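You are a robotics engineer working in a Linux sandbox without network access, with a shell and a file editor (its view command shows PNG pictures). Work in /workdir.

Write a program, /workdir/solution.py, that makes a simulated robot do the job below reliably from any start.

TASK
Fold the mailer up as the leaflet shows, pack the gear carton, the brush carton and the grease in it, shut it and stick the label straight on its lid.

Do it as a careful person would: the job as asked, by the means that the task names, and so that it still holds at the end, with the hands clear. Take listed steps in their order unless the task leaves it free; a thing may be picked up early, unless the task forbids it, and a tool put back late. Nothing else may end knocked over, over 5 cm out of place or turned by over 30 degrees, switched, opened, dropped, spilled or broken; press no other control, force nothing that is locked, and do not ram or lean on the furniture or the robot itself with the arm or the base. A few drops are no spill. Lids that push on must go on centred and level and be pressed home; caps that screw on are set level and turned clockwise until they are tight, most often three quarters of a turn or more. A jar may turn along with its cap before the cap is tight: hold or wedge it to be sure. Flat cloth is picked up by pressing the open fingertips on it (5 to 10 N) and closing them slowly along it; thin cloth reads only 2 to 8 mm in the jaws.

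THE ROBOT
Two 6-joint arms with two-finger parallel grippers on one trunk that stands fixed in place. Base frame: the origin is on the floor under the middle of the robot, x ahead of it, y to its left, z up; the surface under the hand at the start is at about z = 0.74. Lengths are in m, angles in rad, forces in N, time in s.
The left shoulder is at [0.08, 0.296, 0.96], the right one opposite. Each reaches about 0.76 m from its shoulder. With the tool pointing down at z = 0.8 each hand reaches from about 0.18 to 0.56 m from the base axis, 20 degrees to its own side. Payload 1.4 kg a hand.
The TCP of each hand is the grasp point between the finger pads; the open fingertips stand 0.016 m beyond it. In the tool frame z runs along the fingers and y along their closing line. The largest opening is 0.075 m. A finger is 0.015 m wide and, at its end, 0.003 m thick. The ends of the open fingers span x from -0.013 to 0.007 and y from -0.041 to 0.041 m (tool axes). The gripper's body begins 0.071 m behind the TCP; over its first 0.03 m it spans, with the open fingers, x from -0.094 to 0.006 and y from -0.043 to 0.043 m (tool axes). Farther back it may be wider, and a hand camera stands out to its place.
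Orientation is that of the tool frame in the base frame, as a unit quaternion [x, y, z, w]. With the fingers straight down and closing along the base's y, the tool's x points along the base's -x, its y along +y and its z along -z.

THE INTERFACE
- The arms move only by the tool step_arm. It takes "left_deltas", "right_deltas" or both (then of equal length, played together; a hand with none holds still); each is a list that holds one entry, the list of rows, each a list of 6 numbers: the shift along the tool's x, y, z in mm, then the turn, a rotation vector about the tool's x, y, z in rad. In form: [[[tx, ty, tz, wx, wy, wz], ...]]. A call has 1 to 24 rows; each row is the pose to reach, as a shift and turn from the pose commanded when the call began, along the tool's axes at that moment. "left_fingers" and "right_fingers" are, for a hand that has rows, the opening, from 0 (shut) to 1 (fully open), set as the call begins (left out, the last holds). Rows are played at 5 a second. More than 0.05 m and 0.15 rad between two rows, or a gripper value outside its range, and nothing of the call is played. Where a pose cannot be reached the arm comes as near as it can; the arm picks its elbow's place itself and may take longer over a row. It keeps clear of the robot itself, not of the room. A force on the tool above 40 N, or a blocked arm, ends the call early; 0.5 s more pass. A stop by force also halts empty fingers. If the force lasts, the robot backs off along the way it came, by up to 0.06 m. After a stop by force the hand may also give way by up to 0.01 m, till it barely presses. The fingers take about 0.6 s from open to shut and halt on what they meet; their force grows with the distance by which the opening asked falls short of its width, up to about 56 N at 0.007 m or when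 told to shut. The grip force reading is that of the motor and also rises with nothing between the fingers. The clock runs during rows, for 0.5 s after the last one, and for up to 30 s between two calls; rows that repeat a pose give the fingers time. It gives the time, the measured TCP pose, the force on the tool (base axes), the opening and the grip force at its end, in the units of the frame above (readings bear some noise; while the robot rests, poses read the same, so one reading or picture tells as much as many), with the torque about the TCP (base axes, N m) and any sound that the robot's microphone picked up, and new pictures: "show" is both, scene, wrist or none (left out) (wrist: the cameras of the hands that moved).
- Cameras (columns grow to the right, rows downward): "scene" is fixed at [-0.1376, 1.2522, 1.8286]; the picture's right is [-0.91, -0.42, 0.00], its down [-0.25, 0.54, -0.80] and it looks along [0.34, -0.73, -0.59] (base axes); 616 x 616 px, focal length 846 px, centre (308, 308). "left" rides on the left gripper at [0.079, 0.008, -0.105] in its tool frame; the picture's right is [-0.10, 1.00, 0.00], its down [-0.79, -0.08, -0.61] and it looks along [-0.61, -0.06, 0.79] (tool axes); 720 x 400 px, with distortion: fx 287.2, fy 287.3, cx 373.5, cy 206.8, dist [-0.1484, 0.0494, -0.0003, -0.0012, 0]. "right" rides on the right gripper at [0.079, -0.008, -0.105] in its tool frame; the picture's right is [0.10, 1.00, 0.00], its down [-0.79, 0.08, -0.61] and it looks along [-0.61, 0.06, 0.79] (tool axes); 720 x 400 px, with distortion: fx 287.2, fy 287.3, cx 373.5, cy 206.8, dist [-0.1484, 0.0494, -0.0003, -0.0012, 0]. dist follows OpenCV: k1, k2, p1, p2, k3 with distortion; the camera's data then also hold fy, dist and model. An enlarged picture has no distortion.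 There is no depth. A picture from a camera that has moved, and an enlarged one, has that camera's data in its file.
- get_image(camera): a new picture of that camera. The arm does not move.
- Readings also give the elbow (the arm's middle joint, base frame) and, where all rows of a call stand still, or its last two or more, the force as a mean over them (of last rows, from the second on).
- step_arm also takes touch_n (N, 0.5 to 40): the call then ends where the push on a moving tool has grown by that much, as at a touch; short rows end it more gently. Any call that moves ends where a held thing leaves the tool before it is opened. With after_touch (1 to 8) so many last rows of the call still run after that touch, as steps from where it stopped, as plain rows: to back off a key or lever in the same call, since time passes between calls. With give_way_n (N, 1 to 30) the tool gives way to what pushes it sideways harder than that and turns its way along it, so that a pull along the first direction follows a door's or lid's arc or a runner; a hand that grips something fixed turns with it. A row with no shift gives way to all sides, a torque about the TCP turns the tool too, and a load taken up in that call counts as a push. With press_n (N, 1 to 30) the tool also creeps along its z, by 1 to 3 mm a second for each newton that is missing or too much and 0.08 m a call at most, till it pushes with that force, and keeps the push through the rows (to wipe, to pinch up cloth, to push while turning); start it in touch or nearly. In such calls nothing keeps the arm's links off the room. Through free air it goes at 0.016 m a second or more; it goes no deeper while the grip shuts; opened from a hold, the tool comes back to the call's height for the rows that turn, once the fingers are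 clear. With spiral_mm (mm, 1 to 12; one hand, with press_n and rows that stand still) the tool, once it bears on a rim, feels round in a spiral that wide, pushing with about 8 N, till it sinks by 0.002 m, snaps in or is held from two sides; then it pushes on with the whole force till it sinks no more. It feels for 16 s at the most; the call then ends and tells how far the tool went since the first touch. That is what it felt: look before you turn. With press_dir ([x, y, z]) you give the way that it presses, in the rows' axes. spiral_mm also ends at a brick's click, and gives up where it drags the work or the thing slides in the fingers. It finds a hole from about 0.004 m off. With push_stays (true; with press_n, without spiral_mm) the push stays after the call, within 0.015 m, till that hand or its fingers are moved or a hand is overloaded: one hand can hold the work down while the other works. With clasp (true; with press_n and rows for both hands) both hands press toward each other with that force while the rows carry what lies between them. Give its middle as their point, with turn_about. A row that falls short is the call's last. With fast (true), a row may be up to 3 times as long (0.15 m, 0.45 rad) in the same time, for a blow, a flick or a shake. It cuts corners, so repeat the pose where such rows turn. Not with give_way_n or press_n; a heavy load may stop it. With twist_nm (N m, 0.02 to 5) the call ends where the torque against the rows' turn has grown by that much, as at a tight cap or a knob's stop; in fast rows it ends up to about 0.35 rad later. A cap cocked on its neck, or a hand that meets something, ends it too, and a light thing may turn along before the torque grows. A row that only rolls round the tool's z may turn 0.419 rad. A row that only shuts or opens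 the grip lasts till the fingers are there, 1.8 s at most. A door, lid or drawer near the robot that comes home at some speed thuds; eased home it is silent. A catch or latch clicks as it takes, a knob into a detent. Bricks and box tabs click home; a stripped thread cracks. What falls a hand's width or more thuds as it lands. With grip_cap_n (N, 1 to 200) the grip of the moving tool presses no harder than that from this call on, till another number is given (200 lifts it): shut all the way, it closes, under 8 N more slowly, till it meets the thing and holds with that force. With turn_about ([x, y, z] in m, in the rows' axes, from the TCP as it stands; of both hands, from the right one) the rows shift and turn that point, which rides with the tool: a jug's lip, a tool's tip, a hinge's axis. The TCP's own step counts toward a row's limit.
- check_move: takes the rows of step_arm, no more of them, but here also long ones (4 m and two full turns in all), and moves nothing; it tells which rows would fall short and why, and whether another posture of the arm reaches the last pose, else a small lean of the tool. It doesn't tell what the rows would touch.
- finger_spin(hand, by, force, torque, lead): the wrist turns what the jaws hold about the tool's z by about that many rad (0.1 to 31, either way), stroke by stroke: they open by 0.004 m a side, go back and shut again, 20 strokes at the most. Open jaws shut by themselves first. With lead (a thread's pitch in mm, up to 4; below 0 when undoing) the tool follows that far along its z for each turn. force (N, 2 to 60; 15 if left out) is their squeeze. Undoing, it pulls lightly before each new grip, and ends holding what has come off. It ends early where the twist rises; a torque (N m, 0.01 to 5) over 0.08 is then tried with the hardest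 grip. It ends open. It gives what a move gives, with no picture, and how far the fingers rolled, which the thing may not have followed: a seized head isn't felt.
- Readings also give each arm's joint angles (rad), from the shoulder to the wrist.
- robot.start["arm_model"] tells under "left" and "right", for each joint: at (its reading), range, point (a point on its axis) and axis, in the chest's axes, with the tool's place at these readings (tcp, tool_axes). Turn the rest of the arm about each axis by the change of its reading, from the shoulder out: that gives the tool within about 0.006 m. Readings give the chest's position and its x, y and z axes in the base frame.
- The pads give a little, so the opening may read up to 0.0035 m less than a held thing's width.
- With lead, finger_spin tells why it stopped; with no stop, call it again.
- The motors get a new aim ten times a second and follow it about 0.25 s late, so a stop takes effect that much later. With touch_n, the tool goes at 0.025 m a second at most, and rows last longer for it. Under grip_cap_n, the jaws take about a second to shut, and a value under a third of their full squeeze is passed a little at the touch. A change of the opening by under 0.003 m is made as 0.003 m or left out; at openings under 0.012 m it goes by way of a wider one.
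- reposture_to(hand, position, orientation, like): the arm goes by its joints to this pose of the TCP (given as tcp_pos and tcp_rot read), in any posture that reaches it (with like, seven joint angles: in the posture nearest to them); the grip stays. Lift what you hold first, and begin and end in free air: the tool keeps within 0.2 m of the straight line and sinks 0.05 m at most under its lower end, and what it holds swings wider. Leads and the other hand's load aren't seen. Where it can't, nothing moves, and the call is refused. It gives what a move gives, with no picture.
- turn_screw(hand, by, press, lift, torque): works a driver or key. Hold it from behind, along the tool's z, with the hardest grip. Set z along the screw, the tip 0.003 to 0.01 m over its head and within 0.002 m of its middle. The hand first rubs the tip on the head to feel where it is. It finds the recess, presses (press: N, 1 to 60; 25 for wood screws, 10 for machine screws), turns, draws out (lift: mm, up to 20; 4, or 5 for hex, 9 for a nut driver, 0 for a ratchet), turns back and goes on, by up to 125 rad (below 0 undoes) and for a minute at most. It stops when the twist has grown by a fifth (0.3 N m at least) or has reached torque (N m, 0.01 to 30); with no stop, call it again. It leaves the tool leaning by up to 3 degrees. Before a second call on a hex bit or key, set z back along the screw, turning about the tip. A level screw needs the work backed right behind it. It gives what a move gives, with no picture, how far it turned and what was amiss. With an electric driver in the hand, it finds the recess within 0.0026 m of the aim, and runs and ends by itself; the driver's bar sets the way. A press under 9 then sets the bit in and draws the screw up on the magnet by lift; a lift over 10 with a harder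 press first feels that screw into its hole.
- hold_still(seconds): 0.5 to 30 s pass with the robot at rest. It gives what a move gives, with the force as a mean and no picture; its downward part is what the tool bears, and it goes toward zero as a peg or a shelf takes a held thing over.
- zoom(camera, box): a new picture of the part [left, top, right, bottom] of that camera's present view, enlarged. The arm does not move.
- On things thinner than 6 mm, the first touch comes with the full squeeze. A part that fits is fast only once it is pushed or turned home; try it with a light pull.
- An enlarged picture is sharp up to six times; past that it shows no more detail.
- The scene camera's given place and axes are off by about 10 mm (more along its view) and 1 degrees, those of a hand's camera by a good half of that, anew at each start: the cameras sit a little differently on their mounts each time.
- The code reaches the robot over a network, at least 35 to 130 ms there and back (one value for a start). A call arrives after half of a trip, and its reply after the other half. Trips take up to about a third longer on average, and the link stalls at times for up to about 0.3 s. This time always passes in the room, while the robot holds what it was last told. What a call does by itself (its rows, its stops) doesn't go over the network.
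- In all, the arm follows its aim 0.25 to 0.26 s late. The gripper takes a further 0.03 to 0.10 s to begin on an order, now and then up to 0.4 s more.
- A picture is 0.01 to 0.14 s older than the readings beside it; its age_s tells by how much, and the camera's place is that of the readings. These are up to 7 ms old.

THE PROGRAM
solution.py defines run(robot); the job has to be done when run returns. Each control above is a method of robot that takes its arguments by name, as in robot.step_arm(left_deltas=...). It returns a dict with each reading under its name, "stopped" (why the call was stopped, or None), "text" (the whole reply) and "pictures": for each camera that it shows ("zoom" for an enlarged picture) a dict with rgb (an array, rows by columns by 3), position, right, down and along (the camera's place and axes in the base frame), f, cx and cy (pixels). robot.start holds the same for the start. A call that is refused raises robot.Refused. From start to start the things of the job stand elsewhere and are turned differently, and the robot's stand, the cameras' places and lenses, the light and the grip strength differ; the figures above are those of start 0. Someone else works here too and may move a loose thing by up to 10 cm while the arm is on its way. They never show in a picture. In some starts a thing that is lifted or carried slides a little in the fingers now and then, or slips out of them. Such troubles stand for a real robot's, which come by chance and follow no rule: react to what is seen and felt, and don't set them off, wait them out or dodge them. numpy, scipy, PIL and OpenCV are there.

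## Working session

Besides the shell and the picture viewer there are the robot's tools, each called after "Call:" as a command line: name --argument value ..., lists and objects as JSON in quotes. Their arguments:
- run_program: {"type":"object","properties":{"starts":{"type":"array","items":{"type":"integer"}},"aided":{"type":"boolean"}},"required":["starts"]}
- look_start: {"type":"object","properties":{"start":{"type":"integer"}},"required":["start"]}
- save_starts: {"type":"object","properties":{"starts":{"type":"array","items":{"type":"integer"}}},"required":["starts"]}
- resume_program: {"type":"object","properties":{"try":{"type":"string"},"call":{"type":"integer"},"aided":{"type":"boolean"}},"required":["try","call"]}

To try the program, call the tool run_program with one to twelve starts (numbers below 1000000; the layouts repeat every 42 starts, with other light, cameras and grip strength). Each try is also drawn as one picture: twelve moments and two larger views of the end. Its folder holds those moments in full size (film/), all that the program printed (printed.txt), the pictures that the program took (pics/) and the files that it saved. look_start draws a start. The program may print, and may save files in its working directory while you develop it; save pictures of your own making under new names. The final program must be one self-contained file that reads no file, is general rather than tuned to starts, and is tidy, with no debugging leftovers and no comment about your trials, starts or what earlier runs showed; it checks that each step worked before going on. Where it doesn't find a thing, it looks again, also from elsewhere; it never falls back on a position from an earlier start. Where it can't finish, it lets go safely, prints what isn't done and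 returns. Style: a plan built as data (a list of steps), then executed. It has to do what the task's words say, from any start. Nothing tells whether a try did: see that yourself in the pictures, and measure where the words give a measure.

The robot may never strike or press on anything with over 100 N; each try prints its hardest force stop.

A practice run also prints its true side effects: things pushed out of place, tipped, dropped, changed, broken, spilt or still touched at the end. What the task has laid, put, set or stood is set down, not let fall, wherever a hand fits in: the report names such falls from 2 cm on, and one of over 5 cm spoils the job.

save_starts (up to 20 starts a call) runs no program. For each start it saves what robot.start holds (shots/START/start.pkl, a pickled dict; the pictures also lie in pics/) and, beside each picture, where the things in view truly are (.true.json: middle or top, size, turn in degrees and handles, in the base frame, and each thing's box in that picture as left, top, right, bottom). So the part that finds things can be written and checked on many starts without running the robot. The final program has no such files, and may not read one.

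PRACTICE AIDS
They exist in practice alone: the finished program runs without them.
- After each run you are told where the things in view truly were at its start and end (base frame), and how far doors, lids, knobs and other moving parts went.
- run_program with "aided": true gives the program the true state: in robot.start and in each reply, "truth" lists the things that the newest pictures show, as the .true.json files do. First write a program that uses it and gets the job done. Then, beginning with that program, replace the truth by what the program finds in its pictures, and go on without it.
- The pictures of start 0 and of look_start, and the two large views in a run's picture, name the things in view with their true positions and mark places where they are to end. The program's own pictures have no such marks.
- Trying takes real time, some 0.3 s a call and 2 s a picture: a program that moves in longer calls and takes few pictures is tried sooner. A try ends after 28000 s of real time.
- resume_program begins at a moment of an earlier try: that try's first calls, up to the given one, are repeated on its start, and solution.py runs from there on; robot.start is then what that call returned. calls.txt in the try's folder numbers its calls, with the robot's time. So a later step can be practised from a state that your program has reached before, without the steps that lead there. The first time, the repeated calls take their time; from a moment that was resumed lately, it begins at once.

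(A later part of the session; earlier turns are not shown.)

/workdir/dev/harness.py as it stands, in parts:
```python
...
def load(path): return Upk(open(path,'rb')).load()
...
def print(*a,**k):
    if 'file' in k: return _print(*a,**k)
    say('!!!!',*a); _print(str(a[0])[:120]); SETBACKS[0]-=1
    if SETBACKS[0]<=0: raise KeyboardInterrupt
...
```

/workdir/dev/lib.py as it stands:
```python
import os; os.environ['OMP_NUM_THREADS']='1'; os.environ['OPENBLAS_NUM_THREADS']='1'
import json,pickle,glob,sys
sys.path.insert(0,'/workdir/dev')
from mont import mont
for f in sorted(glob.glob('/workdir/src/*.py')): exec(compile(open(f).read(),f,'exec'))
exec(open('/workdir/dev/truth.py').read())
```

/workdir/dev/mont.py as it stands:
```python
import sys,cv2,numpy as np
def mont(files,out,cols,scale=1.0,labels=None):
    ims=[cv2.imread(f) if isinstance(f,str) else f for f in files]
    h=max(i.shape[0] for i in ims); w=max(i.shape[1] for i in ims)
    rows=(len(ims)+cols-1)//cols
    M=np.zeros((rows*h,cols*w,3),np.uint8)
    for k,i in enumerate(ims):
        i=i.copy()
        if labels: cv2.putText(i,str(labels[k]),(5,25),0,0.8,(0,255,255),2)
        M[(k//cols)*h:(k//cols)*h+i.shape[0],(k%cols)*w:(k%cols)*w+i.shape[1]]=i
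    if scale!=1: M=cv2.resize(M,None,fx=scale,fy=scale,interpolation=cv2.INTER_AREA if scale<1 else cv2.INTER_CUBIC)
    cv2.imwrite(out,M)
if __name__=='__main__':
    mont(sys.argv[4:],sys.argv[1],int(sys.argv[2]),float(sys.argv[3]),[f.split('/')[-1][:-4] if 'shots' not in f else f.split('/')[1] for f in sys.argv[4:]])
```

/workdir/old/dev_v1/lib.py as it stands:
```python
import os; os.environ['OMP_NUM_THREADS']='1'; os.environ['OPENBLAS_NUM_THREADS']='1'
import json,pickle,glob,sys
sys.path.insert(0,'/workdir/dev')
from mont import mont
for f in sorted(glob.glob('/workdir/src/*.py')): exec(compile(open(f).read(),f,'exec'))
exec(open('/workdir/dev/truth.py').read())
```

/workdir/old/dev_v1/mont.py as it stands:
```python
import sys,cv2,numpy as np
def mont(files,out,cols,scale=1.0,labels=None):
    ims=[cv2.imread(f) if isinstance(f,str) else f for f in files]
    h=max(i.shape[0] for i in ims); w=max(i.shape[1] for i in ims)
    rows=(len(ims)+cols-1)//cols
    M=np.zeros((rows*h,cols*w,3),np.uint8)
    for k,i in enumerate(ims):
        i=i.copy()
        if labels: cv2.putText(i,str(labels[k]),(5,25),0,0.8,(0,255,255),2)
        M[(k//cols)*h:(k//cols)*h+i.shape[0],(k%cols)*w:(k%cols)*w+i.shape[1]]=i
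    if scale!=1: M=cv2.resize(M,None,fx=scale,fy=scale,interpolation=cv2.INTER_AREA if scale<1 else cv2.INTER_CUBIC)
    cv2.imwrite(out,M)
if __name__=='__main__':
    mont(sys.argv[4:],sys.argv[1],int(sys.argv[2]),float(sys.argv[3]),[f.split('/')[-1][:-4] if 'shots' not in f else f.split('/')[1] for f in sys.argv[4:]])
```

```bash
cd /workdir; for s in 34 21 29 13 38 26 14 7; do echo "== $s $(grep pinch runs/077_start$s/log.txt | sed 's/.*pinch//')"; sed -n '/## stick/,$p' runs/077_start$s/log.txt | cut -c1-140 | grep -v "^     \. .*w2[789]\.[0-9] *box\|^     \. .*w2[789]\.[0-9] *$" | head -40; done
```

```text
== 34  Pinch(cast=Cast(worker='right', side=1), slope=40, skew=0)
## stick the label on | call 628 t 1330 pics 161 cpu 134 real 2317
  do label  R+1 - try 0 628
   measure [630, 631] [363 -49 4] moved[0.3 -0.5 0.3] 0.2s sc 224 ag 0.90 err[-1.4 0.5 0.1] 
   on lid None 634
   notice label 637 [571 -234 4] [-1.4 1.1 -0.1]
     . 639 R [201 138 74] m[-0 1 3] F[-0 -2 2] w23.9  box[1.5 -0.6 -0.0]
     . 640 R [201 169 75] m[-0 0 2] F[-0 -1 1] w23.9  box[1.5 -0.6 -0.0]
     . 641 R [201 171 84] m[-1 -2 -7] F[0 3 -3] w0.1  box[1.5 -0.6 -0.0]
     . 642 R [201 171 92] m[-0 -2 0] F[-0 -1 1] w0.1  box[1.5 -0.6 -0.0]
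     . 643 R [200 179 115] m[1 -0 2] F[-0 -1 1] w0.1  box[1.5 -0.6 -0.0]
     . 644 R [200 178 160] m[-0 1 2] F[0 -0 0] w0.1  box[1.5 -0.6 -0.0]
   notice label 645 False 
   measure [647, 648] [363 -49 4] moved[0.1 0.0 0.0] 0.1s sc 130 ag 0.85 err[-1.3 0.5 0.2] 
     . 649 R [23 -8 120] m[-2 2 1] F[-0 0 0] w0.1  box[1.3 -0.5 -0.2]
     . 650 R [22 -27 68] m[-1 -1 -4] F[-0 1 -1] w0.1  box[2.0 -0.6 -0.2]
     . 651 R [22 -26 67] m[-2 1 0] F[-0 1 -0] w10.2  box[1.3 -0.5 -0.2]
     . 652 R [21 -36 65] m[-1 -0 1] F[0 -1 1] w10.2  box[2.4 -8.6 -1.0]
     . 653 R [21 -54 66] m[0 -1 -0] F[0 -1 1] w10.2  box[4.9 -24.9 -4.9]
     . 654 R [24 -63 113] m[-3 1 3] F[-0 -2 2] w10.2 lid=77 tuck=100 box[8.7 -45.8 -13.4] tilt 5
   measure [656, 657] [324 -65 -2] moved[13.6 -39.7 -6.1] 9.1s sc 203 ag 0.82 err[-1.9 0.9 -0.1] tuck=50(100)
   measure [660, 661] [317 -65 -1] moved[0.3 -7.1 0.7] 1.1s sc 107 ag 0.78 err[-2.5 -0.4 0.2] tuck=63(100)
     . 664 R [22 37 61] m[-1 1 0] F[-0 -0 -4] w28.1 lid=89 tuck=91 box[2.5 0.4 -0.2]
     . 667 R [22 20 59] m[-2 2 1] F[-0 -0 -3] w28.1 lid=91 tuck=88 box[2.5 0.4 -0.2]
   measure [680, 681] [318 -65 -1] moved[-0.2 1.1 -0.1] 1.3s sc 281 ag 0.92 err[-2.6 0.7 0.1] front=80(89) lid=90(91)
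   on lid None 684
!!!! Setback at 'stick the label on': the hands have no room here
  let go 684
   measure [686, 687] [318 -66 -1] moved[1.0 0.4 -0.1] 0.2s sc 253 ag 0.90 err[-1.7 1.0 -0.1] front=80(89)
   route 1.1s from [318 -66 -1]
        stick the label on             R+1 - [358 -106 -1] 22 ['L-1 Clasp 3']
  take L-1 Clasp 687
   measure [689, 690] [319 -66 -1] moved[0.2 0.5 0.1] 0.1s sc 193 ag 0.87 err[-1.4 1.6 0.1] front=79(89)
     . 692 L [-110 -2 21] m[1 2 1] F[0 0 0] w0.0  box[1.4 -1.6 -0.1]
     . 692 R [110 -2 22] m[-1 2 0] F[-1 1 -1] w0.0  box[1.4 -1.6 -0.1]
     . 693 L [-95 -1 22] m[-2 1 0] F[3 0 1] w0.0  box[1.4 -1.8 0.1]
     . 693 R [95 0 23] m[2 -0 -1] F[-4 0 0] w0.0  box[1.4 -1.8 0.1]
  carry to [358 -106 -1] 693
     . 694 L [-57 38 21] m[-2 3 1] F[3 -0 1] w0.0  box[39.8 35.5 -1.0]
     . 694 R [133 36 22] m[3 4 -0] F[-4 1 -1] w0.0  box[39.8 35.5 -1.0]
     . 695 L [-95 -2 21] m[-2 2 1] F[3 -0 1] w0.0  box[2.1 -4.8 -0.9]
== 21  Pinch(cast=Cast(worker='right', side=1), slope=50, skew=-15)
## stick the label on | call 616 t 1339 pics 158 cpu 129 real 2209
  do label  R+1 - try 0 616
   measure [618, 619] [347 -6 4] moved[-0.2 -0.3 0.1] 0.2s sc 259 ag 0.83 err[-0.1 -0.2 0.3] 
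   on lid None 622
   notice label 625 [363 -410 -22] [-1.5 -0.9 0.0]
     . 627 R [381 -62 78] m[-1 3 -1] F[1 0 -1] w23.9  box[0.1 0.2 -0.3]
     . 628 R [393 -33 77] m[0 1 0] F[1 1 -1] w23.9  box[0.1 0.2 -0.3]
   !! 629 stopped in row 1 (right hand): the force on the tool passed its limit at 40 N (the reading
!!!! Setback at 'stick the label on': stopped in row 1 (right hand): the force on the tool passed its limit at 40 N (the readings are from a
  let go 629
   measure [635, 636] [347 -6 4] moved[-0.5 -0.2 0.1] 0.2s sc 198 ag 0.80 err[-0.6 -0.1 0.2] 
  do label  R+1 - try 0 636
   measure [638, 639] [347 -7 4] moved[1.0 0.6 -0.1] 0.2s sc 222 ag 0.85 err[0.4 0.5 0.1] 
   on lid None 642
   notice label 644 False 
   notice label 646 False 
   notice label 649 False 
   notice label 651 False 
   notice label 653 False 
   notice label 655 False 
   notice label 657 False 
   notice label 659 False 
   notice label 661 False 
   notice label 663 False 
   notice label 665 False 
!!!! Setback at 'stick the label on': the label is nowhere to be seen
  let go 665
   measure [667, 668] [344 -6 3] moved[-0.5 -2.7 -1.0] 0.6s sc 253 ag 0.85 err[-0.4 -0.4 0.2] 
  do label  R+1 - try 0 668
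   measure [670, 671] [344 -6 3] moved[-0.0 -0.2 -0.0] 0.2s sc 247 ag 0.82 err[-0.4 -0.6 0.2] 
   on lid None 674
   notice label 677 False 
   notice label 679 False 
   notice label 682 False 
   notice label 684 False 
   notice label 686 False 
   notice label 688 False 
   notice label 690 False 
   notice label 693 False 
   notice label 695 False 
== 29  Pinch(cast=Cast(worker='right', side=1), slope=60, skew=-45)
## stick the label on | call 696 t 1497 pics 190 cpu 201 real 2349
  take L-1 Clasp 696
   measure [698, 699] [357 -33 4] moved[0.1 -0.5 0.1] 0.2s sc 174 ag 0.86 err[0.4 -0.7 0.3] rw=108(89)
     . 701 L [-110 -3 20] m[0 3 2] F[-1 0 1] w0.0  box[-0.6 0.7 -0.2]
     . 701 R [111 -3 21] m[-1 3 1] F[-1 0 -0] w0.0  box[-0.6 0.7 -0.2]
     . 702 L [-94 -1 22] m[-4 1 -0] F[3 0 1] w0.0 ri=98 box[-0.9 1.0 -0.5]
     . 702 R [94 -1 22] m[3 1 -0] F[-3 -0 1] w0.0  box[-0.9 1.0 -0.5]
  carry to [376 -54 12] 702
     . 703 L [-71 2 22] m[-3 1 0] F[3 1 1] w0.0  box[22.1 15.6 6.3]
     . 703 R [116 25 22] m[3 7 0] F[-4 0 -0] w0.0  box[22.1 15.6 6.3]
     . 704 L [-94 -2 21] m[-3 2 1] F[3 -0 2] w0.0  box[-0.2 -1.3 -1.9]
     . 704 R [94 -5 21] m[3 5 1] F[-3 0 0] w0.0  box[-0.2 -1.3 -1.9]
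     . 705 L [-123 -3 80] m[0 3 2] F[-1 0 1] w0.0  box[-0.2 -1.3 -1.9]
     . 705 R [122 -0 81] m[0 0 1] F[0 -0 1] w0.0  box[-0.2 -1.3 -1.9]
   measure [707, 708] [373 -55 10] moved[0.6 -2.7 -1.9] 0.2s sc 213 ag 0.89 err[0.8 -1.4 -0.0] rw=108(89)
  do label  R+1 - try 0 708
   measure [710, 711] [373 -55 11] moved[-0.2 0.5 0.1] 0.2s sc 210 ag 0.93 err[0.5 -0.8 -0.1] rw=108(89)
   on lid None 714
   notice label 717 [244 -443 -32] [-0.2 -1.4 -0.7]
     . 719 R [322 -241 76] m[-1 2 2] F[-5 1 3] w24.1  box[-0.4 0.9 -0.1]
     . 720 R [341 -219 78] m[0 2 -1] F[-0 0 -0] w24.1  box[-0.4 0.9 -0.1]
     . 721 R [345 -214 88] m[-4 -3 -11] F[2 -1 -4] w0.4  box[-0.4 0.9 -0.1]
     . 722 R [344 -216 95] m[-2 -1 -3] F[-2 -0 -0] w0.4  box[-0.4 0.9 -0.1]
     . 723 R [349 -210 120] m[-1 0 -3] F[0 -0 -1] w0.4  box[-0.4 0.9 -0.1]
     . 724 R [349 -210 164] m[-1 0 -2] F[-0 -0 -0] w0.4  box[-0.5 0.8 0.1]
   notice label 725 False 
   measure [727, 728] [374 -55 10] moved[0.2 0.3 -0.1] 0.1s sc 198 ag 0.93 err[0.6 -0.6 -0.0] rw=108(89)
     . 729 R [21 -9 120] m[-1 3 2] F[0 -0 0] w0.4  box[-0.6 0.6 0.0]
     . 730 R [19 -24 91] m[2 -4 -27] F[2 2 -5] w0.4  box[-0.6 0.6 0.0]
     . 731 R [19 -19 96] m[1 -6 -29] F[1 2 -5] w10.1  box[-0.9 0.8 -0.2]
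     . 732 R [18 -24 93] m[2 -13 -27] F[1 -0 -4] w9.7  box[-1.1 0.8 -0.2]
     . 733 R [12 -39 89] m[8 -16 -23] F[2 -1 -3] w9.7  box[-1.5 0.4 0.0] tilt 7
     . 734 R [20 -63 114] m[0 2 1] F[0 1 -0] w10.4  box[-1.4 0.7 -0.0]
   measure [736, 737] [374 -55 11] moved[-0.1 0.5 0.2] 0.1s sc 200 ag 0.91 err[1.2 -0.3 0.3] rw=108(89)
   measure [756, 757] [374 -55 11] moved[0.1 -0.2 -0.0] 0.4s sc 281 ag 0.95 err[1.3 -0.4 0.2] lid=91(91) rw=108(89)
   on lid None 760
  do label  R+1 - try 1 760
   measure [762, 763] [374 -55 11] moved[-0.0 -0.1 0.1] 0.2s sc 274 ag 0.94 err[1.3 -0.5 0.3] rw=108(89)
   on lid None 766
   notice label 768 False 
== 13  Pinch(cast=Cast(worker='right', side=-1), slope=40, skew=0)
## stick the label on | call 688 t 1461 pics 180 cpu 183 real 2463
  take L-1 Clasp 688
   measure [690, 691] [356 3 8] moved[-1.1 0.0 0.1] 0.1s sc 228 ag 0.88 err[-0.5 0.2 0.2] tuck=81(88)
     . 693 L [-111 -4 20] m[2 4 2] F[0 0 0] w0.0  box[0.5 -0.5 0.1]
     . 693 R [110 -1 23] m[-1 1 -1] F[-1 0 -1] w0.0  box[0.5 -0.5 0.1]
     . 694 L [-95 -3 21] m[-2 3 1] F[3 -0 2] w0.0  box[0.9 -0.3 -0.2]
     . 694 R [95 1 23] m[2 -1 -1] F[-4 0 -0] w0.0  box[0.9 -0.3 -0.2]
  carry to [394 -21 25] 694
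     . 695 L [-64 2 20] m[-1 4 2] F[3 1 2] w0.0  box[30.1 27.2 13.6]
     . 695 R [120 53 20] m[2 10 2] F[-3 -0 0] w0.0  box[30.1 27.2 13.6]
     . 696 L [-97 -4 21] m[-1 4 1] F[4 0 1] w0.0  box[0.4 -5.6 -2.7]
     . 696 R [94 -3 21] m[3 3 1] F[-4 0 -0] w0.0  box[0.4 -5.6 -2.7]
     . 697 L [-124 -2 80] m[1 2 1] F[0 1 -0] w0.0  box[0.2 -5.9 -2.7]
     . 697 R [122 -1 81] m[0 1 1] F[-0 0 0] w0.0  box[0.2 -5.9 -2.7]
   measure [699, 700] [389 -23 22] moved[0.3 -5.1 -2.8] 0.1s sc 237 ag 0.88 err[-0.2 0.8 -0.1] tuck=83(88)
  do label  R-1 - try 0 700
   measure [702, 703] [390 -24 22] moved[1.1 -0.2 -0.0] 0.1s sc 243 ag 0.90 err[0.8 0.7 -0.2] 
   on lid None 706
   notice label 709 [451 -318 29] [-0.4 -0.0 -0.1]
     . 711 R [302 -109 77] m[1 2 0] F[-0 2 -1] w24.0  box[-1.1 -1.0 0.5]
     . 712 R [300 -77 77] m[-0 -0 -0] F[0 1 0] w24.0  box[-1.1 -1.0 0.5]
     . 713 R [303 -73 86] m[-3 -5 -9] F[-0 2 -2] w0.2  box[-1.1 -1.0 0.5]
     . 714 R [299 -76 93] m[1 -1 -1] F[0 1 0] w0.2  box[-1.1 -1.0 0.5]
     . 715 R [298 -67 117] m[0 -0 1] F[0 -0 0] w0.2  box[-1.1 -1.0 0.5]
     . 716 R [298 -66 163] m[0 -1 -0] F[0 0 0] w0.2  box[-1.1 -1.0 0.5]
   notice label 717 False 
   measure [719, 720] [389 -23 22] moved[-0.7 -0.5 0.0] 0.1s sc 191 ag 0.90 err[0.1 0.2 -0.1] 
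     . 721 R [21 -8 120] m[-1 2 2] F[-0 1 -0] w0.2  box[-0.1 -0.2 0.1]
     . 722 R [20 -25 70] m[0 -3 -6] F[-1 3 -3] w0.2  box[-0.9 1.8 -0.0]
     . 723 R [21 -25 67] m[0 1 1] F[-0 0 0] w10.2  box[-1.0 2.4 0.0]
     . 724 R [21 -37 65] m[-1 0 1] F[0 -0 0] w10.2  box[-0.7 1.2 -0.5]
     . 725 R [21 -55 66] m[-0 0 0] F[-0 0 0] w10.2  box[-0.7 1.1 -0.5]
     . 726 R [21 -61 116] m[-0 -0 -1] F[-0 1 -0] w10.2  box[-0.7 1.1 -0.5]
   measure [728, 729] [390 -23 21] moved[-0.3 1.5 -0.5] 0.1s sc 204 ag 0.90 err[0.5 0.4 0.0] 
   measure [748, 749] [390 -22 22] moved[-0.5 0.0 0.1] 0.7s sc 262 ag 0.91 err[-0.0 0.4 0.1] lid=91(91)
   on lid [20.2 -0.1 176.5] 750
  let go 750
## end call 751 t 1559 pics 197 cpu 189 real 3512
== 38  Pinch(cast=Cast(worker='right', side=-1), slope=40, skew=-15)
## stick the label on | call 666 t 1396 pics 168 cpu 120 real 2349
   route 0.9s from [353 -22 4]
        stick the label on             R-1 - [393 -42 11] 23 ['L-1 Clasp 3']
  take L-1 Clasp 666
     . 667 R [151 101 119] m[-1 -1 1] F[-0 0 -0] w41.7  box[-0.5 -0.4 -0.2]
   measure [669, 670] [354 -22 4] moved[-0.2 0.6 0.2] 0.2s sc 226 ag 0.90 err[0.3 1.0 0.1] 
     . 672 L [-110 -4 21] m[1 4 1] F[0 0 -0] w0.0  box[-0.3 -0.8 -0.3]
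     . 672 R [112 -2 21] m[-3 2 1] F[-0 0 -0] w0.0  box[-0.3 -0.8 -0.3]
     . 673 L [-95 -2 21] m[-2 2 1] F[3 -0 1] w0.0  box[-0.3 -1.2 -0.6]
     . 673 R [95 -0 23] m[2 0 -1] F[-4 0 -1] w0.0  box[-0.3 -1.2 -0.6]
  carry to [393 -42 11] 673
     . 674 L [-72 22 20] m[-2 3 2] F[2 -0 2] w0.0  box[22.2 32.2 5.0]
     . 674 R [117 44 21] m[3 6 1] F[-4 0 -0] w0.0  box[22.2 32.2 5.0]
     . 675 L [-96 -3 21] m[-1 3 1] F[3 -0 1] w0.0  box[-0.5 -5.7 -1.7]
     . 675 R [94 -3 22] m[4 3 -0] F[-4 1 -1] w0.0  box[-0.5 -5.7 -1.7]
     . 676 L [-125 -4 79] m[2 4 3] F[-0 0 1] w0.0  box[-0.9 -5.7 -1.7]
     . 676 R [123 -1 81] m[-1 1 1] F[-0 0 0] w0.0  box[-0.9 -5.7 -1.7]
   measure [678, 679] [389 -42 10] moved[-1.2 -4.6 -1.6] 0.2s sc 298 ag 0.97 err[-0.3 0.7 0.3] tuck=84(88)
  do label  R-1 - try 0 679
   measure [681, 682] [389 -42 10] moved[0.1 -0.2 0.1] 0.5s sc 293 ag 0.89 err[-0.2 0.5 0.4] 
   on lid None 685
   notice label 688 False 
   notice label 690 False 
   notice label 693 [344 -351 17] [-1.0 2.2 -0.2]
     . 695 R [304 -151 78] m[0 0 -1] F[-0 1 -0] w24.1  box[0.2 -0.6 -0.2]
     . 696 R [301 -122 78] m[-1 1 -1] F[-1 1 -1] w24.1  box[0.2 -0.6 -0.2]
     . 697 R [303 -118 87] m[-3 -3 -10] F[-2 4 -4] w0.3  box[0.2 -0.6 -0.2]
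     . 698 R [300 -121 94] m[0 -0 -2] F[-0 1 -1] w0.3  box[0.2 -0.6 -0.2]
     . 699 R [299 -111 118] m[-0 -0 -1] F[-0 0 -0] w0.3  box[0.2 -0.6 -0.2]
     . 700 R [298 -112 164] m[0 1 -1] F[-0 1 -1] w0.3  box[0.2 -0.6 -0.2]
   notice label 701 False 
   measure [703, 704] [388 -42 10] moved[0.1 -0.5 0.0] 0.2s sc 243 ag 0.94 err[-0.1 0.1 0.3] 
     . 705 R [23 -9 120] m[-2 3 2] F[-2 2 -2] w0.3  box[0.1 -0.1 -0.3]
     . 706 R [21 -25 69] m[0 -2 -5] F[-2 2 -3] w0.3  box[-0.5 1.0 -0.3]
     . 707 R [22 -27 64] m[-1 2 3] F[-0 -0 1] w10.1  box[-0.6 0.8 -0.3]
     . 708 R [23 -36 66] m[-2 -1 -1] F[-1 1 -1] w10.1  box[2.6 -7.5 -1.7]
     . 709 R [22 -55 66] m[-1 0 -0] F[-1 1 -1] w10.1  box[3.8 -11.1 -2.8]
     . 710 R [21 -60 117] m[-0 -1 -1] F[-0 1 -1] w10.1  box[3.8 -11.1 -2.8]
   measure [712, 713] [378 -49 7] moved[4.3 -10.8 -2.5] 0.2s sc 237 ag 0.94 err[0.5 0.3 0.3] 
   measure [732, 733] [378 -49 7] moved[-0.1 0.0 -0.1] 0.4s sc 271 ag 0.88 err[0.4 0.4 0.2] lid=91(91)
== 26  Pinch(cast=Cast(worker='right', side=1), slope=40, skew=0)
== 14  Pinch(cast=Cast(worker='right', side=-1), slope=40, skew=0)
## stick the label on | call 722 t 1496 pics 176 cpu 155 real 2409
  take L-1 Clasp 722
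   measure [724, 725] [346 -3 8] moved[0.0 -0.6 0.1] 0.4s sc 144 ag 0.85 err[-0.5 -1.1 0.4] 
     . 727 L [-111 -1 21] m[2 1 1] F[-0 -0 1] w0.0  box[0.5 1.1 -0.4]
     . 727 R [110 -1 23] m[-0 1 -1] F[-0 0 -1] w0.0  box[0.5 1.1 -0.4]
     . 728 L [-95 0 22] m[-3 -0 -0] F[3 -0 1] w0.0 lo=90 ro=90 box[0.2 1.1 0.2]
     . 728 R [94 1 23] m[4 -1 -1] F[-4 0 -0] w0.0  box[0.2 1.1 0.2]
  carry to [396 -23 23] 728
     . 729 L [-66 24 21] m[-1 -2 1] F[3 -0 2] w0.0  box[27.9 42.3 10.7]
     . 729 R [118 64 21] m[3 8 1] F[-3 -0 0] w0.0  box[27.9 42.3 10.7]
     . 730 L [-95 2 21] m[-2 -2 1] F[2 -1 3] w0.0  box[0.1 -4.0 -3.4]
     . 730 R [94 -1 23] m[4 1 -1] F[-3 -0 0] w0.0  box[0.1 -4.0 -3.4]
     . 731 L [-124 0 81] m[1 -0 1] F[-1 -0 1] w0.0  box[0.1 -4.0 -3.4]
     . 731 R [123 -1 83] m[-1 1 -1] F[-0 1 -1] w0.0  box[0.1 -4.0 -3.4]
   measure [733, 734] [392 -24 19] moved[-0.9 -4.0 -3.6] 0.2s sc 238 ag 0.84 err[-1.0 -0.0 0.2] 
  do label  R-1 - try 0 734
   measure [736, 737] [392 -24 20] moved[0.0 -0.2 0.3] 0.4s sc 277 ag 0.84 err[-1.0 -0.2 0.5] 
   on lid None 740
   notice label 743 [433 -332 29] [-2.1 1.3 -0.5]
     . 745 R [312 -119 79] m[0 1 -1] F[-0 1 -1] w24.0  box[1.2 0.3 -0.1]
     . 746 R [308 -88 78] m[-0 -0 -1] F[-0 1 -0] w24.0  box[1.2 0.3 -0.1]
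     . 747 R [308 -87 85] m[-1 -1 -7] F[-0 4 -4] w0.2  box[1.2 0.3 -0.1]
     . 748 R [308 -86 93] m[-1 -3 -1] F[0 -0 1] w0.2  box[1.2 0.3 -0.1]
     . 749 R [306 -77 118] m[0 -2 -1] F[0 -0 0] w0.2  box[1.2 0.3 -0.1]
     . 750 R [305 -77 163] m[1 -2 -1] F[0 -1 1] w0.2  box[1.2 0.3 -0.1]
   notice label 751 False 
   measure [753, 754] [391 -25 19] moved[0.8 -0.8 -0.2] 0.3s sc 179 ag 0.83 err[-0.3 -1.0 -0.2] 
     . 755 R [22 -7 122] m[-2 1 -1] F[-1 2 -2] w0.2  box[0.3 1.0 0.2]
     . 756 R [21 -25 68] m[-0 -3 -4] F[-0 1 -1] w0.2  box[0.3 1.0 0.2]
     . 757 R [22 -25 66] m[-2 1 1] F[-0 0 -0] w10.2  box[0.3 1.0 0.2]
     . 758 R [21 -33 68] m[-1 -4 -3] F[0 -2 2] w10.2  box[1.8 -3.7 -1.9]
     . 759 R [22 -53 66] m[-1 -1 -0] F[0 -1 1] w10.2  box[2.8 -6.6 -2.9]
     . 760 R [22 -60 115] m[-1 -2 0] F[1 -2 2] w10.2  box[2.7 -6.6 -2.9]
   measure [762, 763] [385 -30 17] moved[2.5 -7.3 -2.7] 0.3s sc 224 ag 0.85 err[-0.2 -0.8 0.2] 
   measure [782, 783] [385 -29 17] moved[-0.8 0.1 0.0] 0.3s sc 300 ag 0.86 err[-0.9 -0.6 0.2] lid=91(91)
   on lid [20.6 -0.2 -178.7] 784
  let go 784
## end call 785 t 1596 pics 193 cpu 162 real 3418
== 7  Pinch(cast=Cast(worker='right', side=1), slope=50, skew=-30)
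## stick the label on | call 1056 t 1986 pics 231 cpu 164 real 3277
  do label  R+1 - try 0 1056
   measure [1058, 1059] [378 25 10] moved[-0.3 -0.1 0.1] 0.5s sc 201 ag 0.82 err[0.4 -0.7 -0.0] 
   on lid None 1062
   notice label 1066 [301 -406 -24] [-0.8 -1.1 -0.5]
     . 1068 R [381 -196 77] m[-0 -1 -0] F[-2 -1 1] w23.9  box[-0.4 0.7 0.0]
     . 1069 R [398 -170 77] m[-0 -1 -0] F[-1 -0 1] w23.9  box[-0.4 0.7 0.0]
     . 1070 R [401 -167 85] m[-4 -4 -8] F[-0 -0 -3] w0.4  box[-0.4 0.7 0.0]
     . 1071 R [400 -170 95] m[-2 -1 -2] F[-2 -1 1] w0.4  box[-0.4 0.7 0.0]
     . 1072 R [405 -162 118] m[-2 -1 -1] F[-3 -1 2] w0.4  box[-0.4 0.7 0.0]
     . 1073 R [405 -162 163] m[-2 -1 -1] F[-3 -1 1] w0.4  box[-0.4 0.7 0.0]
   notice label 1074 False 
   measure [1076, 1077] [378 24 10] moved[1.1 0.2 -0.0] 0.2s sc 126 ag 0.79 err[1.4 -0.4 0.1] 
     . 1078 R [21 -8 122] m[0 1 -1] F[0 -0 -0] w0.4  box[-1.4 0.4 -0.1]
     . 1079 R [21 -27 69] m[-0 -1 -5] F[0 0 -0] w0.4  box[-1.4 0.4 -0.1]
     . 1080 R [22 -24 72] m[-1 -1 -5] F[0 -0 -0] w10.3  box[-1.5 -0.4 -0.5]
     . 1081 R [21 -36 68] m[-0 -1 -2] F[0 -1 -0] w10.3  box[-1.5 -0.4 -0.5]
     . 1082 R [21 -53 66] m[-0 -2 -0] F[-0 -1 0] w10.3  box[-0.8 -0.5 -0.7]
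     . 1083 R [21 -60 116] m[-1 -1 -1] F[-0 -1 0] w10.3  box[-0.8 -0.5 -0.7]
   measure [1085, 1086] [378 24 9] moved[-0.1 -0.2 -0.5] 0.2s sc 220 ag 0.89 err[0.9 0.3 0.1] 
   measure [1105, 1106] [378 25 9] moved[-1.0 -0.4 0.0] 0.2s sc 270 ag 0.91 err[-0.1 0.0 -0.1] lid=90(91)
   on lid [21.5 -3.0 -175.5] 1107
  let go 1107
## end call 1108 t 2072 pics 244 cpu 169 real 3350
```

```bash
cd /workdir; ls dev; cat src/k_things.py; sed -n 1,60p dev/dry.py
```

```text
base0.py
bot1.py
build.sh
cache
cal1.pkl
calx.pkl
coll.pkl
coll.py
coll2.pkl
coll3.pkl
data.py
dry.py
e1.py
e1_old.py
e2.py
e3.py
e4.py
e_tilt.py
feas.py
fitt.py
frames.pkl
geo.py
harness.py
job.py
k0.py
kin.py
l.sh
last.sh
lay.py
leaf.pkl
lib.py
lib0.py
lk.sh
mont.py
outl.py
rect.py
rooms.py
survey.py
t1.py
t10.py
t12.py
t13.py
t14.py
t15.py
t16.py
t17.py
t18.py
t19.py
t2.py
t20.py
t21.py
t22.py
t23.py
t3.py
t30.py
t31.py
t32.py
t33.py
t4.py
t40.py
t41.py
t42.py
t5.py
t50.py
t51.py
t6.py
t7.py
t8.py
t9.py
tops.py
truth.py
vis0.py
x_lock.py
x_lock2.py
x_tuck.py


# ---------------------------------------------------------------- finding the things on the bench

def _cuboid(x, y, z):
    return np.array([(i * x / 2, j * y / 2, k * z) for i in (1, -1) for j in (1, -1) for k in (0, 1)]) * MM


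def _disc(diameter, z):
    return np.array([(np.cos(a) * diameter / 2, np.sin(a) * diameter / 2, z) for a in np.arange(32) * np.pi / 16]) * MM


def orange(rgb):
    return (rgb[..., 0] - rgb[..., 1]) / (rgb[..., 0] + rgb[..., 1] + 20)


def blue(rgb):
    return (rgb[..., 2] - rgb[..., 1]) / (rgb[..., 2] + rgb[..., 1] + 20)


def white(rgb):
    return rgb.min(-1) / 255


def vivid_green(rgb):
    return (rgb[..., 1] - rgb[..., ::2].max(-1)) / (rgb[..., 1] + 20)


# shape: the points, from the middle of the thing's foot, whose outline shows in the tint once 3.5 mm are pared off.
# shows: which pixels are of a colour that only this thing has.
Kind = namedtuple("Kind", "size shape tint levels ring shows")
PARING, GREYS = 3.5 * MM, (0.26, 0.34, 0.43, 0.53, 0.64, 0.76)
KINDS = {
    "gear carton": Kind((0.056, 0.040, 0.020), _cuboid(49, 33, 20), orange, (0.03, 0.1, 0.17, 0.22), None,
                        lambda rgb: orange(rgb) > 0.225),
    "brush carton": Kind((0.050, 0.034, 0.018), _cuboid(43, 27, 18), blue, (-0.02, 0.02, 0.06, 0.11), None,
                         lambda rgb: blue(rgb) > 0.08),
    "grease": Kind((0.042, 0.042, 0.020), _disc(28, 20), white, GREYS, np.vstack([_disc(39.5, 20), _disc(42, 18)]),
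                   lambda rgb: (vivid_green(rgb) > 0.1) | (white(rgb) > 0.62) & (np.abs(orange(rgb)) < 0.04)),
    "label": Kind((0.056, 0.080, 0.0752), _cuboid(49, 73, 0) + UP * 0.0752, white, GREYS, None, None),
}
ITEMS = ("gear carton", "brush carton", "grease")
YAWS = np.arange(0, 180, 0.5) * DEG
COMPASS = np.array([np.cos(np.arange(48) * np.pi / 24), np.sin(np.arange(48) * np.pi / 24)])


def match_outline(outline, eye, shape, ground):
    """The pose at which a shape shows this outline on the plane of its top, and the misfit."""
    middle = np.r_[(outline.min(0) + outline.max(0)) / 2, ground]
    rays = shape @ turns(2, -YAWS) + middle - eye
    shown = (eye + rays * (ground + shape[:, 2].max() - eye[2]) / rays[..., 2:])[..., :2]
    misfit = (outline @ COMPASS).max(0) - (shown @ COMPASS).max(1)
    shift = misfit @ COMPASS.T * 2 / COMPASS.shape[1]
    rest = misfit - shift @ COMPASS
    rest = np.sqrt(rest.var(1) + (0.4 * rest.mean(1)) ** 2)
    k = rest.argmin()
    return flat_pose(*middle[:2] + shift[k], YAWS[k], ground), rest[k]


def spot(view, kind, low, high, ground=BENCH):
    """The pose of the best match of a thing between two corners of the bench, or None."""
    eye, best = view.frame[:3, 3], (None, 1.0)
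    low, high = np.array(low) - 0.05, np.array(high) + 0.05
    cell = max(0.5 * MM, np.sqrt(np.prod(high - low)) / 800)
    rgb, seen = top_view(view, view.frame, ground + kind.size[2], low, ((high - low) / cell).astype(int)[::-1], cell)
    tint, area = kind.tint(rgb), np.prod(np.ptp(kind.shape[:, :2], axis=0)) / cell ** 2
    for level in kind.levels:
        mask = ((tint > level) & seen).astype(np.uint8)
        cv2.drawContours(mask, cv2.findContours(mask, cv2.RETR_EXTERNAL, cv2.CHAIN_APPROX_SIMPLE)[0], -1, 1, -1)
        core = cv2.distanceTransform(mask, cv2.DIST_L2, cv2.DIST_MASK_PRECISE) > PARING / cell
        for contour in cv2.findContours(core.astype(np.uint8), cv2.RETR_EXTERNAL, cv2.CHAIN_APPROX_SIMPLE)[0]:
            hull = cv2.convexHull(contour)
            if not (0.45 * area < cv2.contourArea(hull) < min(3 * area, 1.25 * cv2.contourArea(contour))):
                continue
            place, misfit = match_outline(low + hull[:, 0] * cell, eye, kind.shape, ground)
            if kind.ring is not None:
                ring = view.colours(view.project(apply(place, kind.ring))[None])
                misfit += np.percentile(vivid_green(ring), 80) < 0.26
            if misfit < min(best[1], 0.9 * MM + 0.5 * np.linalg.norm(eye - place[:3, 3]) / view.f[0]):
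                best = place, misfit
    return best[0]


def bench_limits(views):
    """The x of the bench's front edge, and the leaflet that stands at its back; None for what doesn't show."""
    cell, origin, shape = 0.003, np.array([0.08, -0.6]), (400, 280)
    bench, paper, trim = np.zeros((3,) + shape, bool)
    for view in views:
        rgb, seen = top_view(view, view.frame, BENCH, origin, shape, cell)
        green = is_bench(rgb) & (vivid_green(rgb) < 0.27) & (rgb[..., 0] < 0.85 * rgb[..., 1]) & seen
        pale = (rgb.min(-1) > 0.72 * rgb.max(-1)) & (rgb.max(-1) > 100) & seen & ~green
        bench |= cv2.morphologyEx(green.astype(np.uint8), cv2.MORPH_OPEN, np.ones((5, 5), np.uint8)) > 0
        paper |= pale & ~np.roll(pale, 1, 1) & np.roll(pale, -2, 1) & np.roll(green, 3, 1) & np.roll(green, 6, 1)
        ridge = rgb[..., 0] - np.maximum(np.roll(rgb[..., 0], 2, 1), np.roll(rgb[..., 0], -2, 1) + 8) > 10
        trim |= ridge & ~is_card(rgb) & np.roll(seen, 3, 1) & np.roll(green, -3, 1) & np.roll(green, -6, 1)
    votes = (trim | np.roll(trim, -1, 1)).sum(0)[:120]
    edge = origin[0] + (votes.argmax() + 1) * cell if votes.max() > 35 else None
    points = origin + cell * np.argwhere(paper)[:, ::-1]
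    points = points[(points[:, 0] > 0.5) & (np.abs(points[:, 1]) < 0.35)]
    lines = []
    for yaw in np.arange(-20, 20.1, 0.5) * DEG:
        steps = (points @ [np.cos(yaw), np.sin(yaw)] / cell).astype(int)
        votes = np.convolve(np.bincount(steps, minlength=320), [0.7, 1, 0.7], "same")
        lines += [(count, (step + 0.5) * cell, yaw) for step, count in enumerate(votes) if count > 35]
    if not lines:
        return edge, None
    nearest = min(distance for count, distance, _ in lines if count > 0.55 * max(lines)[0])
    _, distance, yaw = max(line for line in lines if line[1] < nearest + 0.02)
    foot = flat_pose(0, 0, yaw, BENCH) @ pose([distance, 0, 0])
    across = np.arange(-0.5, 0.5, cell)
    cells = ((apply(foot, np.c_[0 * across + 0.012, across, 0 * across])[:, :2] - origin) / cell).astype(int)
    free = across[bench[cells[:, 1].clip(0, shape[0] - 1), cells[:, 0].clip(0, shape[1] - 1)]]
    local = apply(inverse(foot), np.c_[points, np.zeros(len(points))])
    middle = np.median(local[np.abs(local[:, 0]) < 0.005, 1])
    first, last = free[free < middle - 0.05].max(initial=-0.35), free[free > middle + 0.05].min(initial=0.35)
    return edge, Thing(foot @ pose([0.075, (first + last) / 2, 0]), (0.15, last - first + 0.02, 0.3))
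"""kinematic dry run: python3 dev/dry.py START"""
import os,sys; os.environ['OMP_NUM_THREADS']='1'; os.environ['OPENBLAS_NUM_THREADS']='1'
N=int(sys.argv[1]); os.makedirs(f'/tmp/dry/{N}',exist_ok=True); os.chdir(f'/tmp/dry/{N}')
if os.path.exists('log.txt'): os.remove('log.txt')
exec(open('/workdir/dev/rooms.py').read())
exec(compile(open('/workdir/dev/harness.py').read(),'harness','exec'))
ROOM,BLANK,LABEL=true_room(N)
class Fake:
    class Refused(Exception): pass
    def __init__(s,n):
        s.start=pickle.load(open(f'/workdir/shots/{n}/start.pkl','rb'))
        s.r={k:v for k,v in s.start.items() if k!='pictures'}; s.r['text']=''; s.r['pictures']={}; s.r['stopped']=None
        s.arms={h:Arm(h,s.start) for h in HANDS}; s.T={h:a.read for h,a in s.arms.items()}; s.q={h:a.q for h,a in s.arms.items()}
    def step_arm(s,**k):
        for h in s.T:
            if h+'_deltas' in k:
                rows=np.array(k[h+'_deltas'][0]); assert len(rows)<=24; T0=s.T[h]
                for d in rows:
                    T=T0@nudge(d*[1e-3,1e-3,1e-3,1,1,1]); e=twist(inverse(s.T[h])@T)
                    assert np.linalg.norm(e[:3])<0.05 and np.linalg.norm(e[3:])<0.15,e
                    s.T[h]=T; s.q[h],m=s.arms[h].chain.solve(T,s.q[h])
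                    if m<0.02: say('   joint margin',h,m)
                a=JOB.rig.arms[h]; T=a.chain.forward(a.q_aim)[0]
                s.r[h+'_tcp_pos']=T[:3,3].tolist(); s.r[h+'_tcp_rot']=Rotation.from_matrix(T[:3,:3]).as_quat().tolist(); s.r[h+'_joint angles']=np.insert(a.q_aim,2,0).tolist()
                if h+'_fingers' in k: s.r[h+'_gripper_width']=k[h+'_fingers']*0.075
        s.r['t']+=len(rows)*0.2+0.6
        return dict(s.r)
    def hold_still(s,seconds): s.r['t']+=seconds; return dict(s.r)
    def get_image(s,camera): return dict(text='',pictures={camera:s.start['pictures'][camera]})
    def zoom(s,camera,box): return dict(text='',pictures={'zoom':s.start['pictures'][camera]})
DRY=1
def _get_ready(job):
    global JOB; JOB=job; r=job.room; r.box=BLANK; r.edge,r.leaflet,r.items,r.feeder,r.label=ROOM.edge,ROOM.leaflet,dict(ROOM.items),ROOM.feeder,LABEL
    for h in HANDS: job.park(h)
Job.notice=lambda j,n,v:not(n=='label' and j.rig.arms[LABELLER].tip[2,3]>0.88 and np.linalg.norm((j.rig.arms[LABELLER].tip-j.room.label)[:2,3])<0.03 and TAKEN)
TAKEN=[]; _tl=Job.play
def play(j,moves,frame=None):
    _tl(j,moves,frame)
    if frame is j.room.label: TAKEN.append(1)
    if any(m.clicks for m in moves): j.rig.clicks+=2
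Job.play=play
Job.verify=lambda *a:None; Job.feel=lambda *a:np.eye(4); Job.sightings=lambda j,*v:[]
def cp(job,item): job.look_at(PACKER,apply(job.room.box,BOX_INSIDE[::23]),0.2,0.3); job.packed.add(item)
Job.locate=cp
Stick.seen_on_lid=staticmethod(lambda j:np.eye(4) if TAKEN else None)
if len(sys.argv)>2: exec(sys.argv[2])
run(Fake(N))
```

```bash
cd /workdir; head -40 runs/077_start20/log.txt | cut -c1-150; cat dev/rooms.py; python3 - <<'E'
import json,numpy as np,glob
P={}
for n in range(42):
    ts={}
    for f in glob.glob(f'/workdir/shots/{n}/pics/*.true.json')+glob.glob(f'/workdir/shots/{n}/*.true.json'):
        d=json.load(open(f)); d=d if isinstance(d,list) else d.get('things',d)
        for t in d: ts[t['name']]=t
    for k in('gear carton','brush carton','grease','label'):
        if k in ts: P.setdefault(k,[]).append(ts[k].get('centre',ts[k].get('middle'))[:2])
for k,v in P.items(): v=np.array(v); print(k,len(v),v.min(0),v.max(0))
A=np.vstack([P[k] for k in P if k!='label']); print(np.round(A[np.argsort(A[:,0])][:12],2)); print(np.round(A[np.argsort(A[:,1])][:8],2))
E
```

```text
   notice gear carton 65 False 
   notice brush carton 65 False 
   notice grease 65 False 
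   notice label 65 [368 -350 30] 
   notice gear carton 67 False 
   notice gear carton 69 False 
   notice gear carton 71 False 
   notice gear carton 73 False 
   notice gear carton 75 False 
   notice gear carton 77 False 
   notice gear carton 79 False 
   notice gear carton 81 False 
   notice gear carton 83 False 
!!!! Stopped because the gear carton is nowhere to be seen. Not done: the whole job.
  let go 83
## end call 85 t 178 pics 37 cpu 14 real 279
exec(open('/workdir/dev/lib.py').read()); import time
LEAF=pickle.load(open('/workdir/dev/leaf.pkl','rb'))
SIZES={'gear carton':(0.056,0.04,0.02),'brush carton':(0.05,0.034,0.018),'grease':(0.042,0.042,0.02)}
def true_room(n):
    st=pickle.load(open(f'/workdir/shots/{n}/start.pkl','rb')); th=true_things(n); room=Room({h:Arm(h,st) for h in HANDS}); a,d,lo,hi,cnt,ea,ex=LEAF[n%42]
    if n%42==13: a,d=-2*DEG,0.655
    room.edge=ex if cnt>100 else 0.19 if d>0.63 else 0.14
    room.leaflet=Thing(flat_pose(0,0,a,BENCH)@pose([d+0.075,0.03,0]),(0.15,0.56,0.3))
    T=lambda t:flat_pose(*t['centre'][:2],t['yaw']*DEG,BENCH)
    room.items={k:Thing(T(th[k]),s) for k,s in SIZES.items()}
    l=th['label']; label=T(l)@pose([0,-0.04,0.0752]); room.feeder=Thing(T(l)@pose([0,0.0425,0]),(0.12,0.118,0.075))
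    if 'label feeder' in th: assert np.abs(room.feeder.frame[:2,3]-th['label feeder']['centre'][:2]).max()<0.003,n
    return room,true_box(th),label
gear carton 42 [0.234 0.034] [0.632 0.477]
brush carton 42 [0.219 0.101] [0.715 0.467]
grease 42 [0.25  0.111] [0.67  0.496]
label 42 [ 0.252 -0.469] [ 0.611 -0.144]
[[0.22 0.2 ]
 [0.23 0.31]
 [0.23 0.1 ]
 [0.23 0.21]
 [0.25 0.45]
 [0.27 0.2 ]
 [0.28 0.18]
 [0.28 0.17]
 [0.28 0.39]
 [0.28 0.24]
 [0.28 0.22]
 [0.28 0.3 ]]
[[0.51 0.03]
 [0.5  0.09]
 [0.23 0.1 ]
 [0.67 0.11]
 [0.57 0.11]
 [0.63 0.12]
 [0.48 0.13]
 [0.29 0.13]]
```

```bash
cd /workdir; ls runs/077_start20/pics | tr '\n' ' ' | cut -c1-1500; python3 dev/mont.py /tmp/m.png 3 0.75 $(ls runs/077_start20/pics/*.png | tail -10)
```

```text
000_left.json 000_left.png 000_right.json 000_right.png 000_scene.json 000_scene.png 005_scene.json 005_scene.png 006_zoom.json 006_zoom.png 007_scene.json 007_scene.png 011_left.json 011_left.png 013_left.json 013_left.png 016_left.json 016_left.png 018_left.json 018_left.png 021_left.json 021_left.png 023_left.json 023_left.png 026_left.json 026_left.png 030_left.json 030_left.png 032_left.json 032_left.png 034_left.json 034_left.png 037_left.json 037_left.png 039_left.json 039_left.png 046_right.json 046_right.png 049_right.json 049_right.png 051_right.json 051_right.png 055_right.json 055_right.png 059_right.json 059_right.png 062_right.json 062_right.png 064_right.json 064_right.png 068_right.json 068_right.png 070_right.json 070_right.png 072_right.json 072_right.png 075_right.json 075_right.png 077_right.json 077_right.png 081_scene.json 081_scene.png 083_scene.json 083_scene.png 085_left.json 085_left.png 087_left.json 087_left.png 090_left.json 090_left.png 092_left.json 092_left.png 094_right.json 094_right.png 097_right.json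 097_right.png 099_right.json 099_right.png 101_right.json 101_right.png 
```

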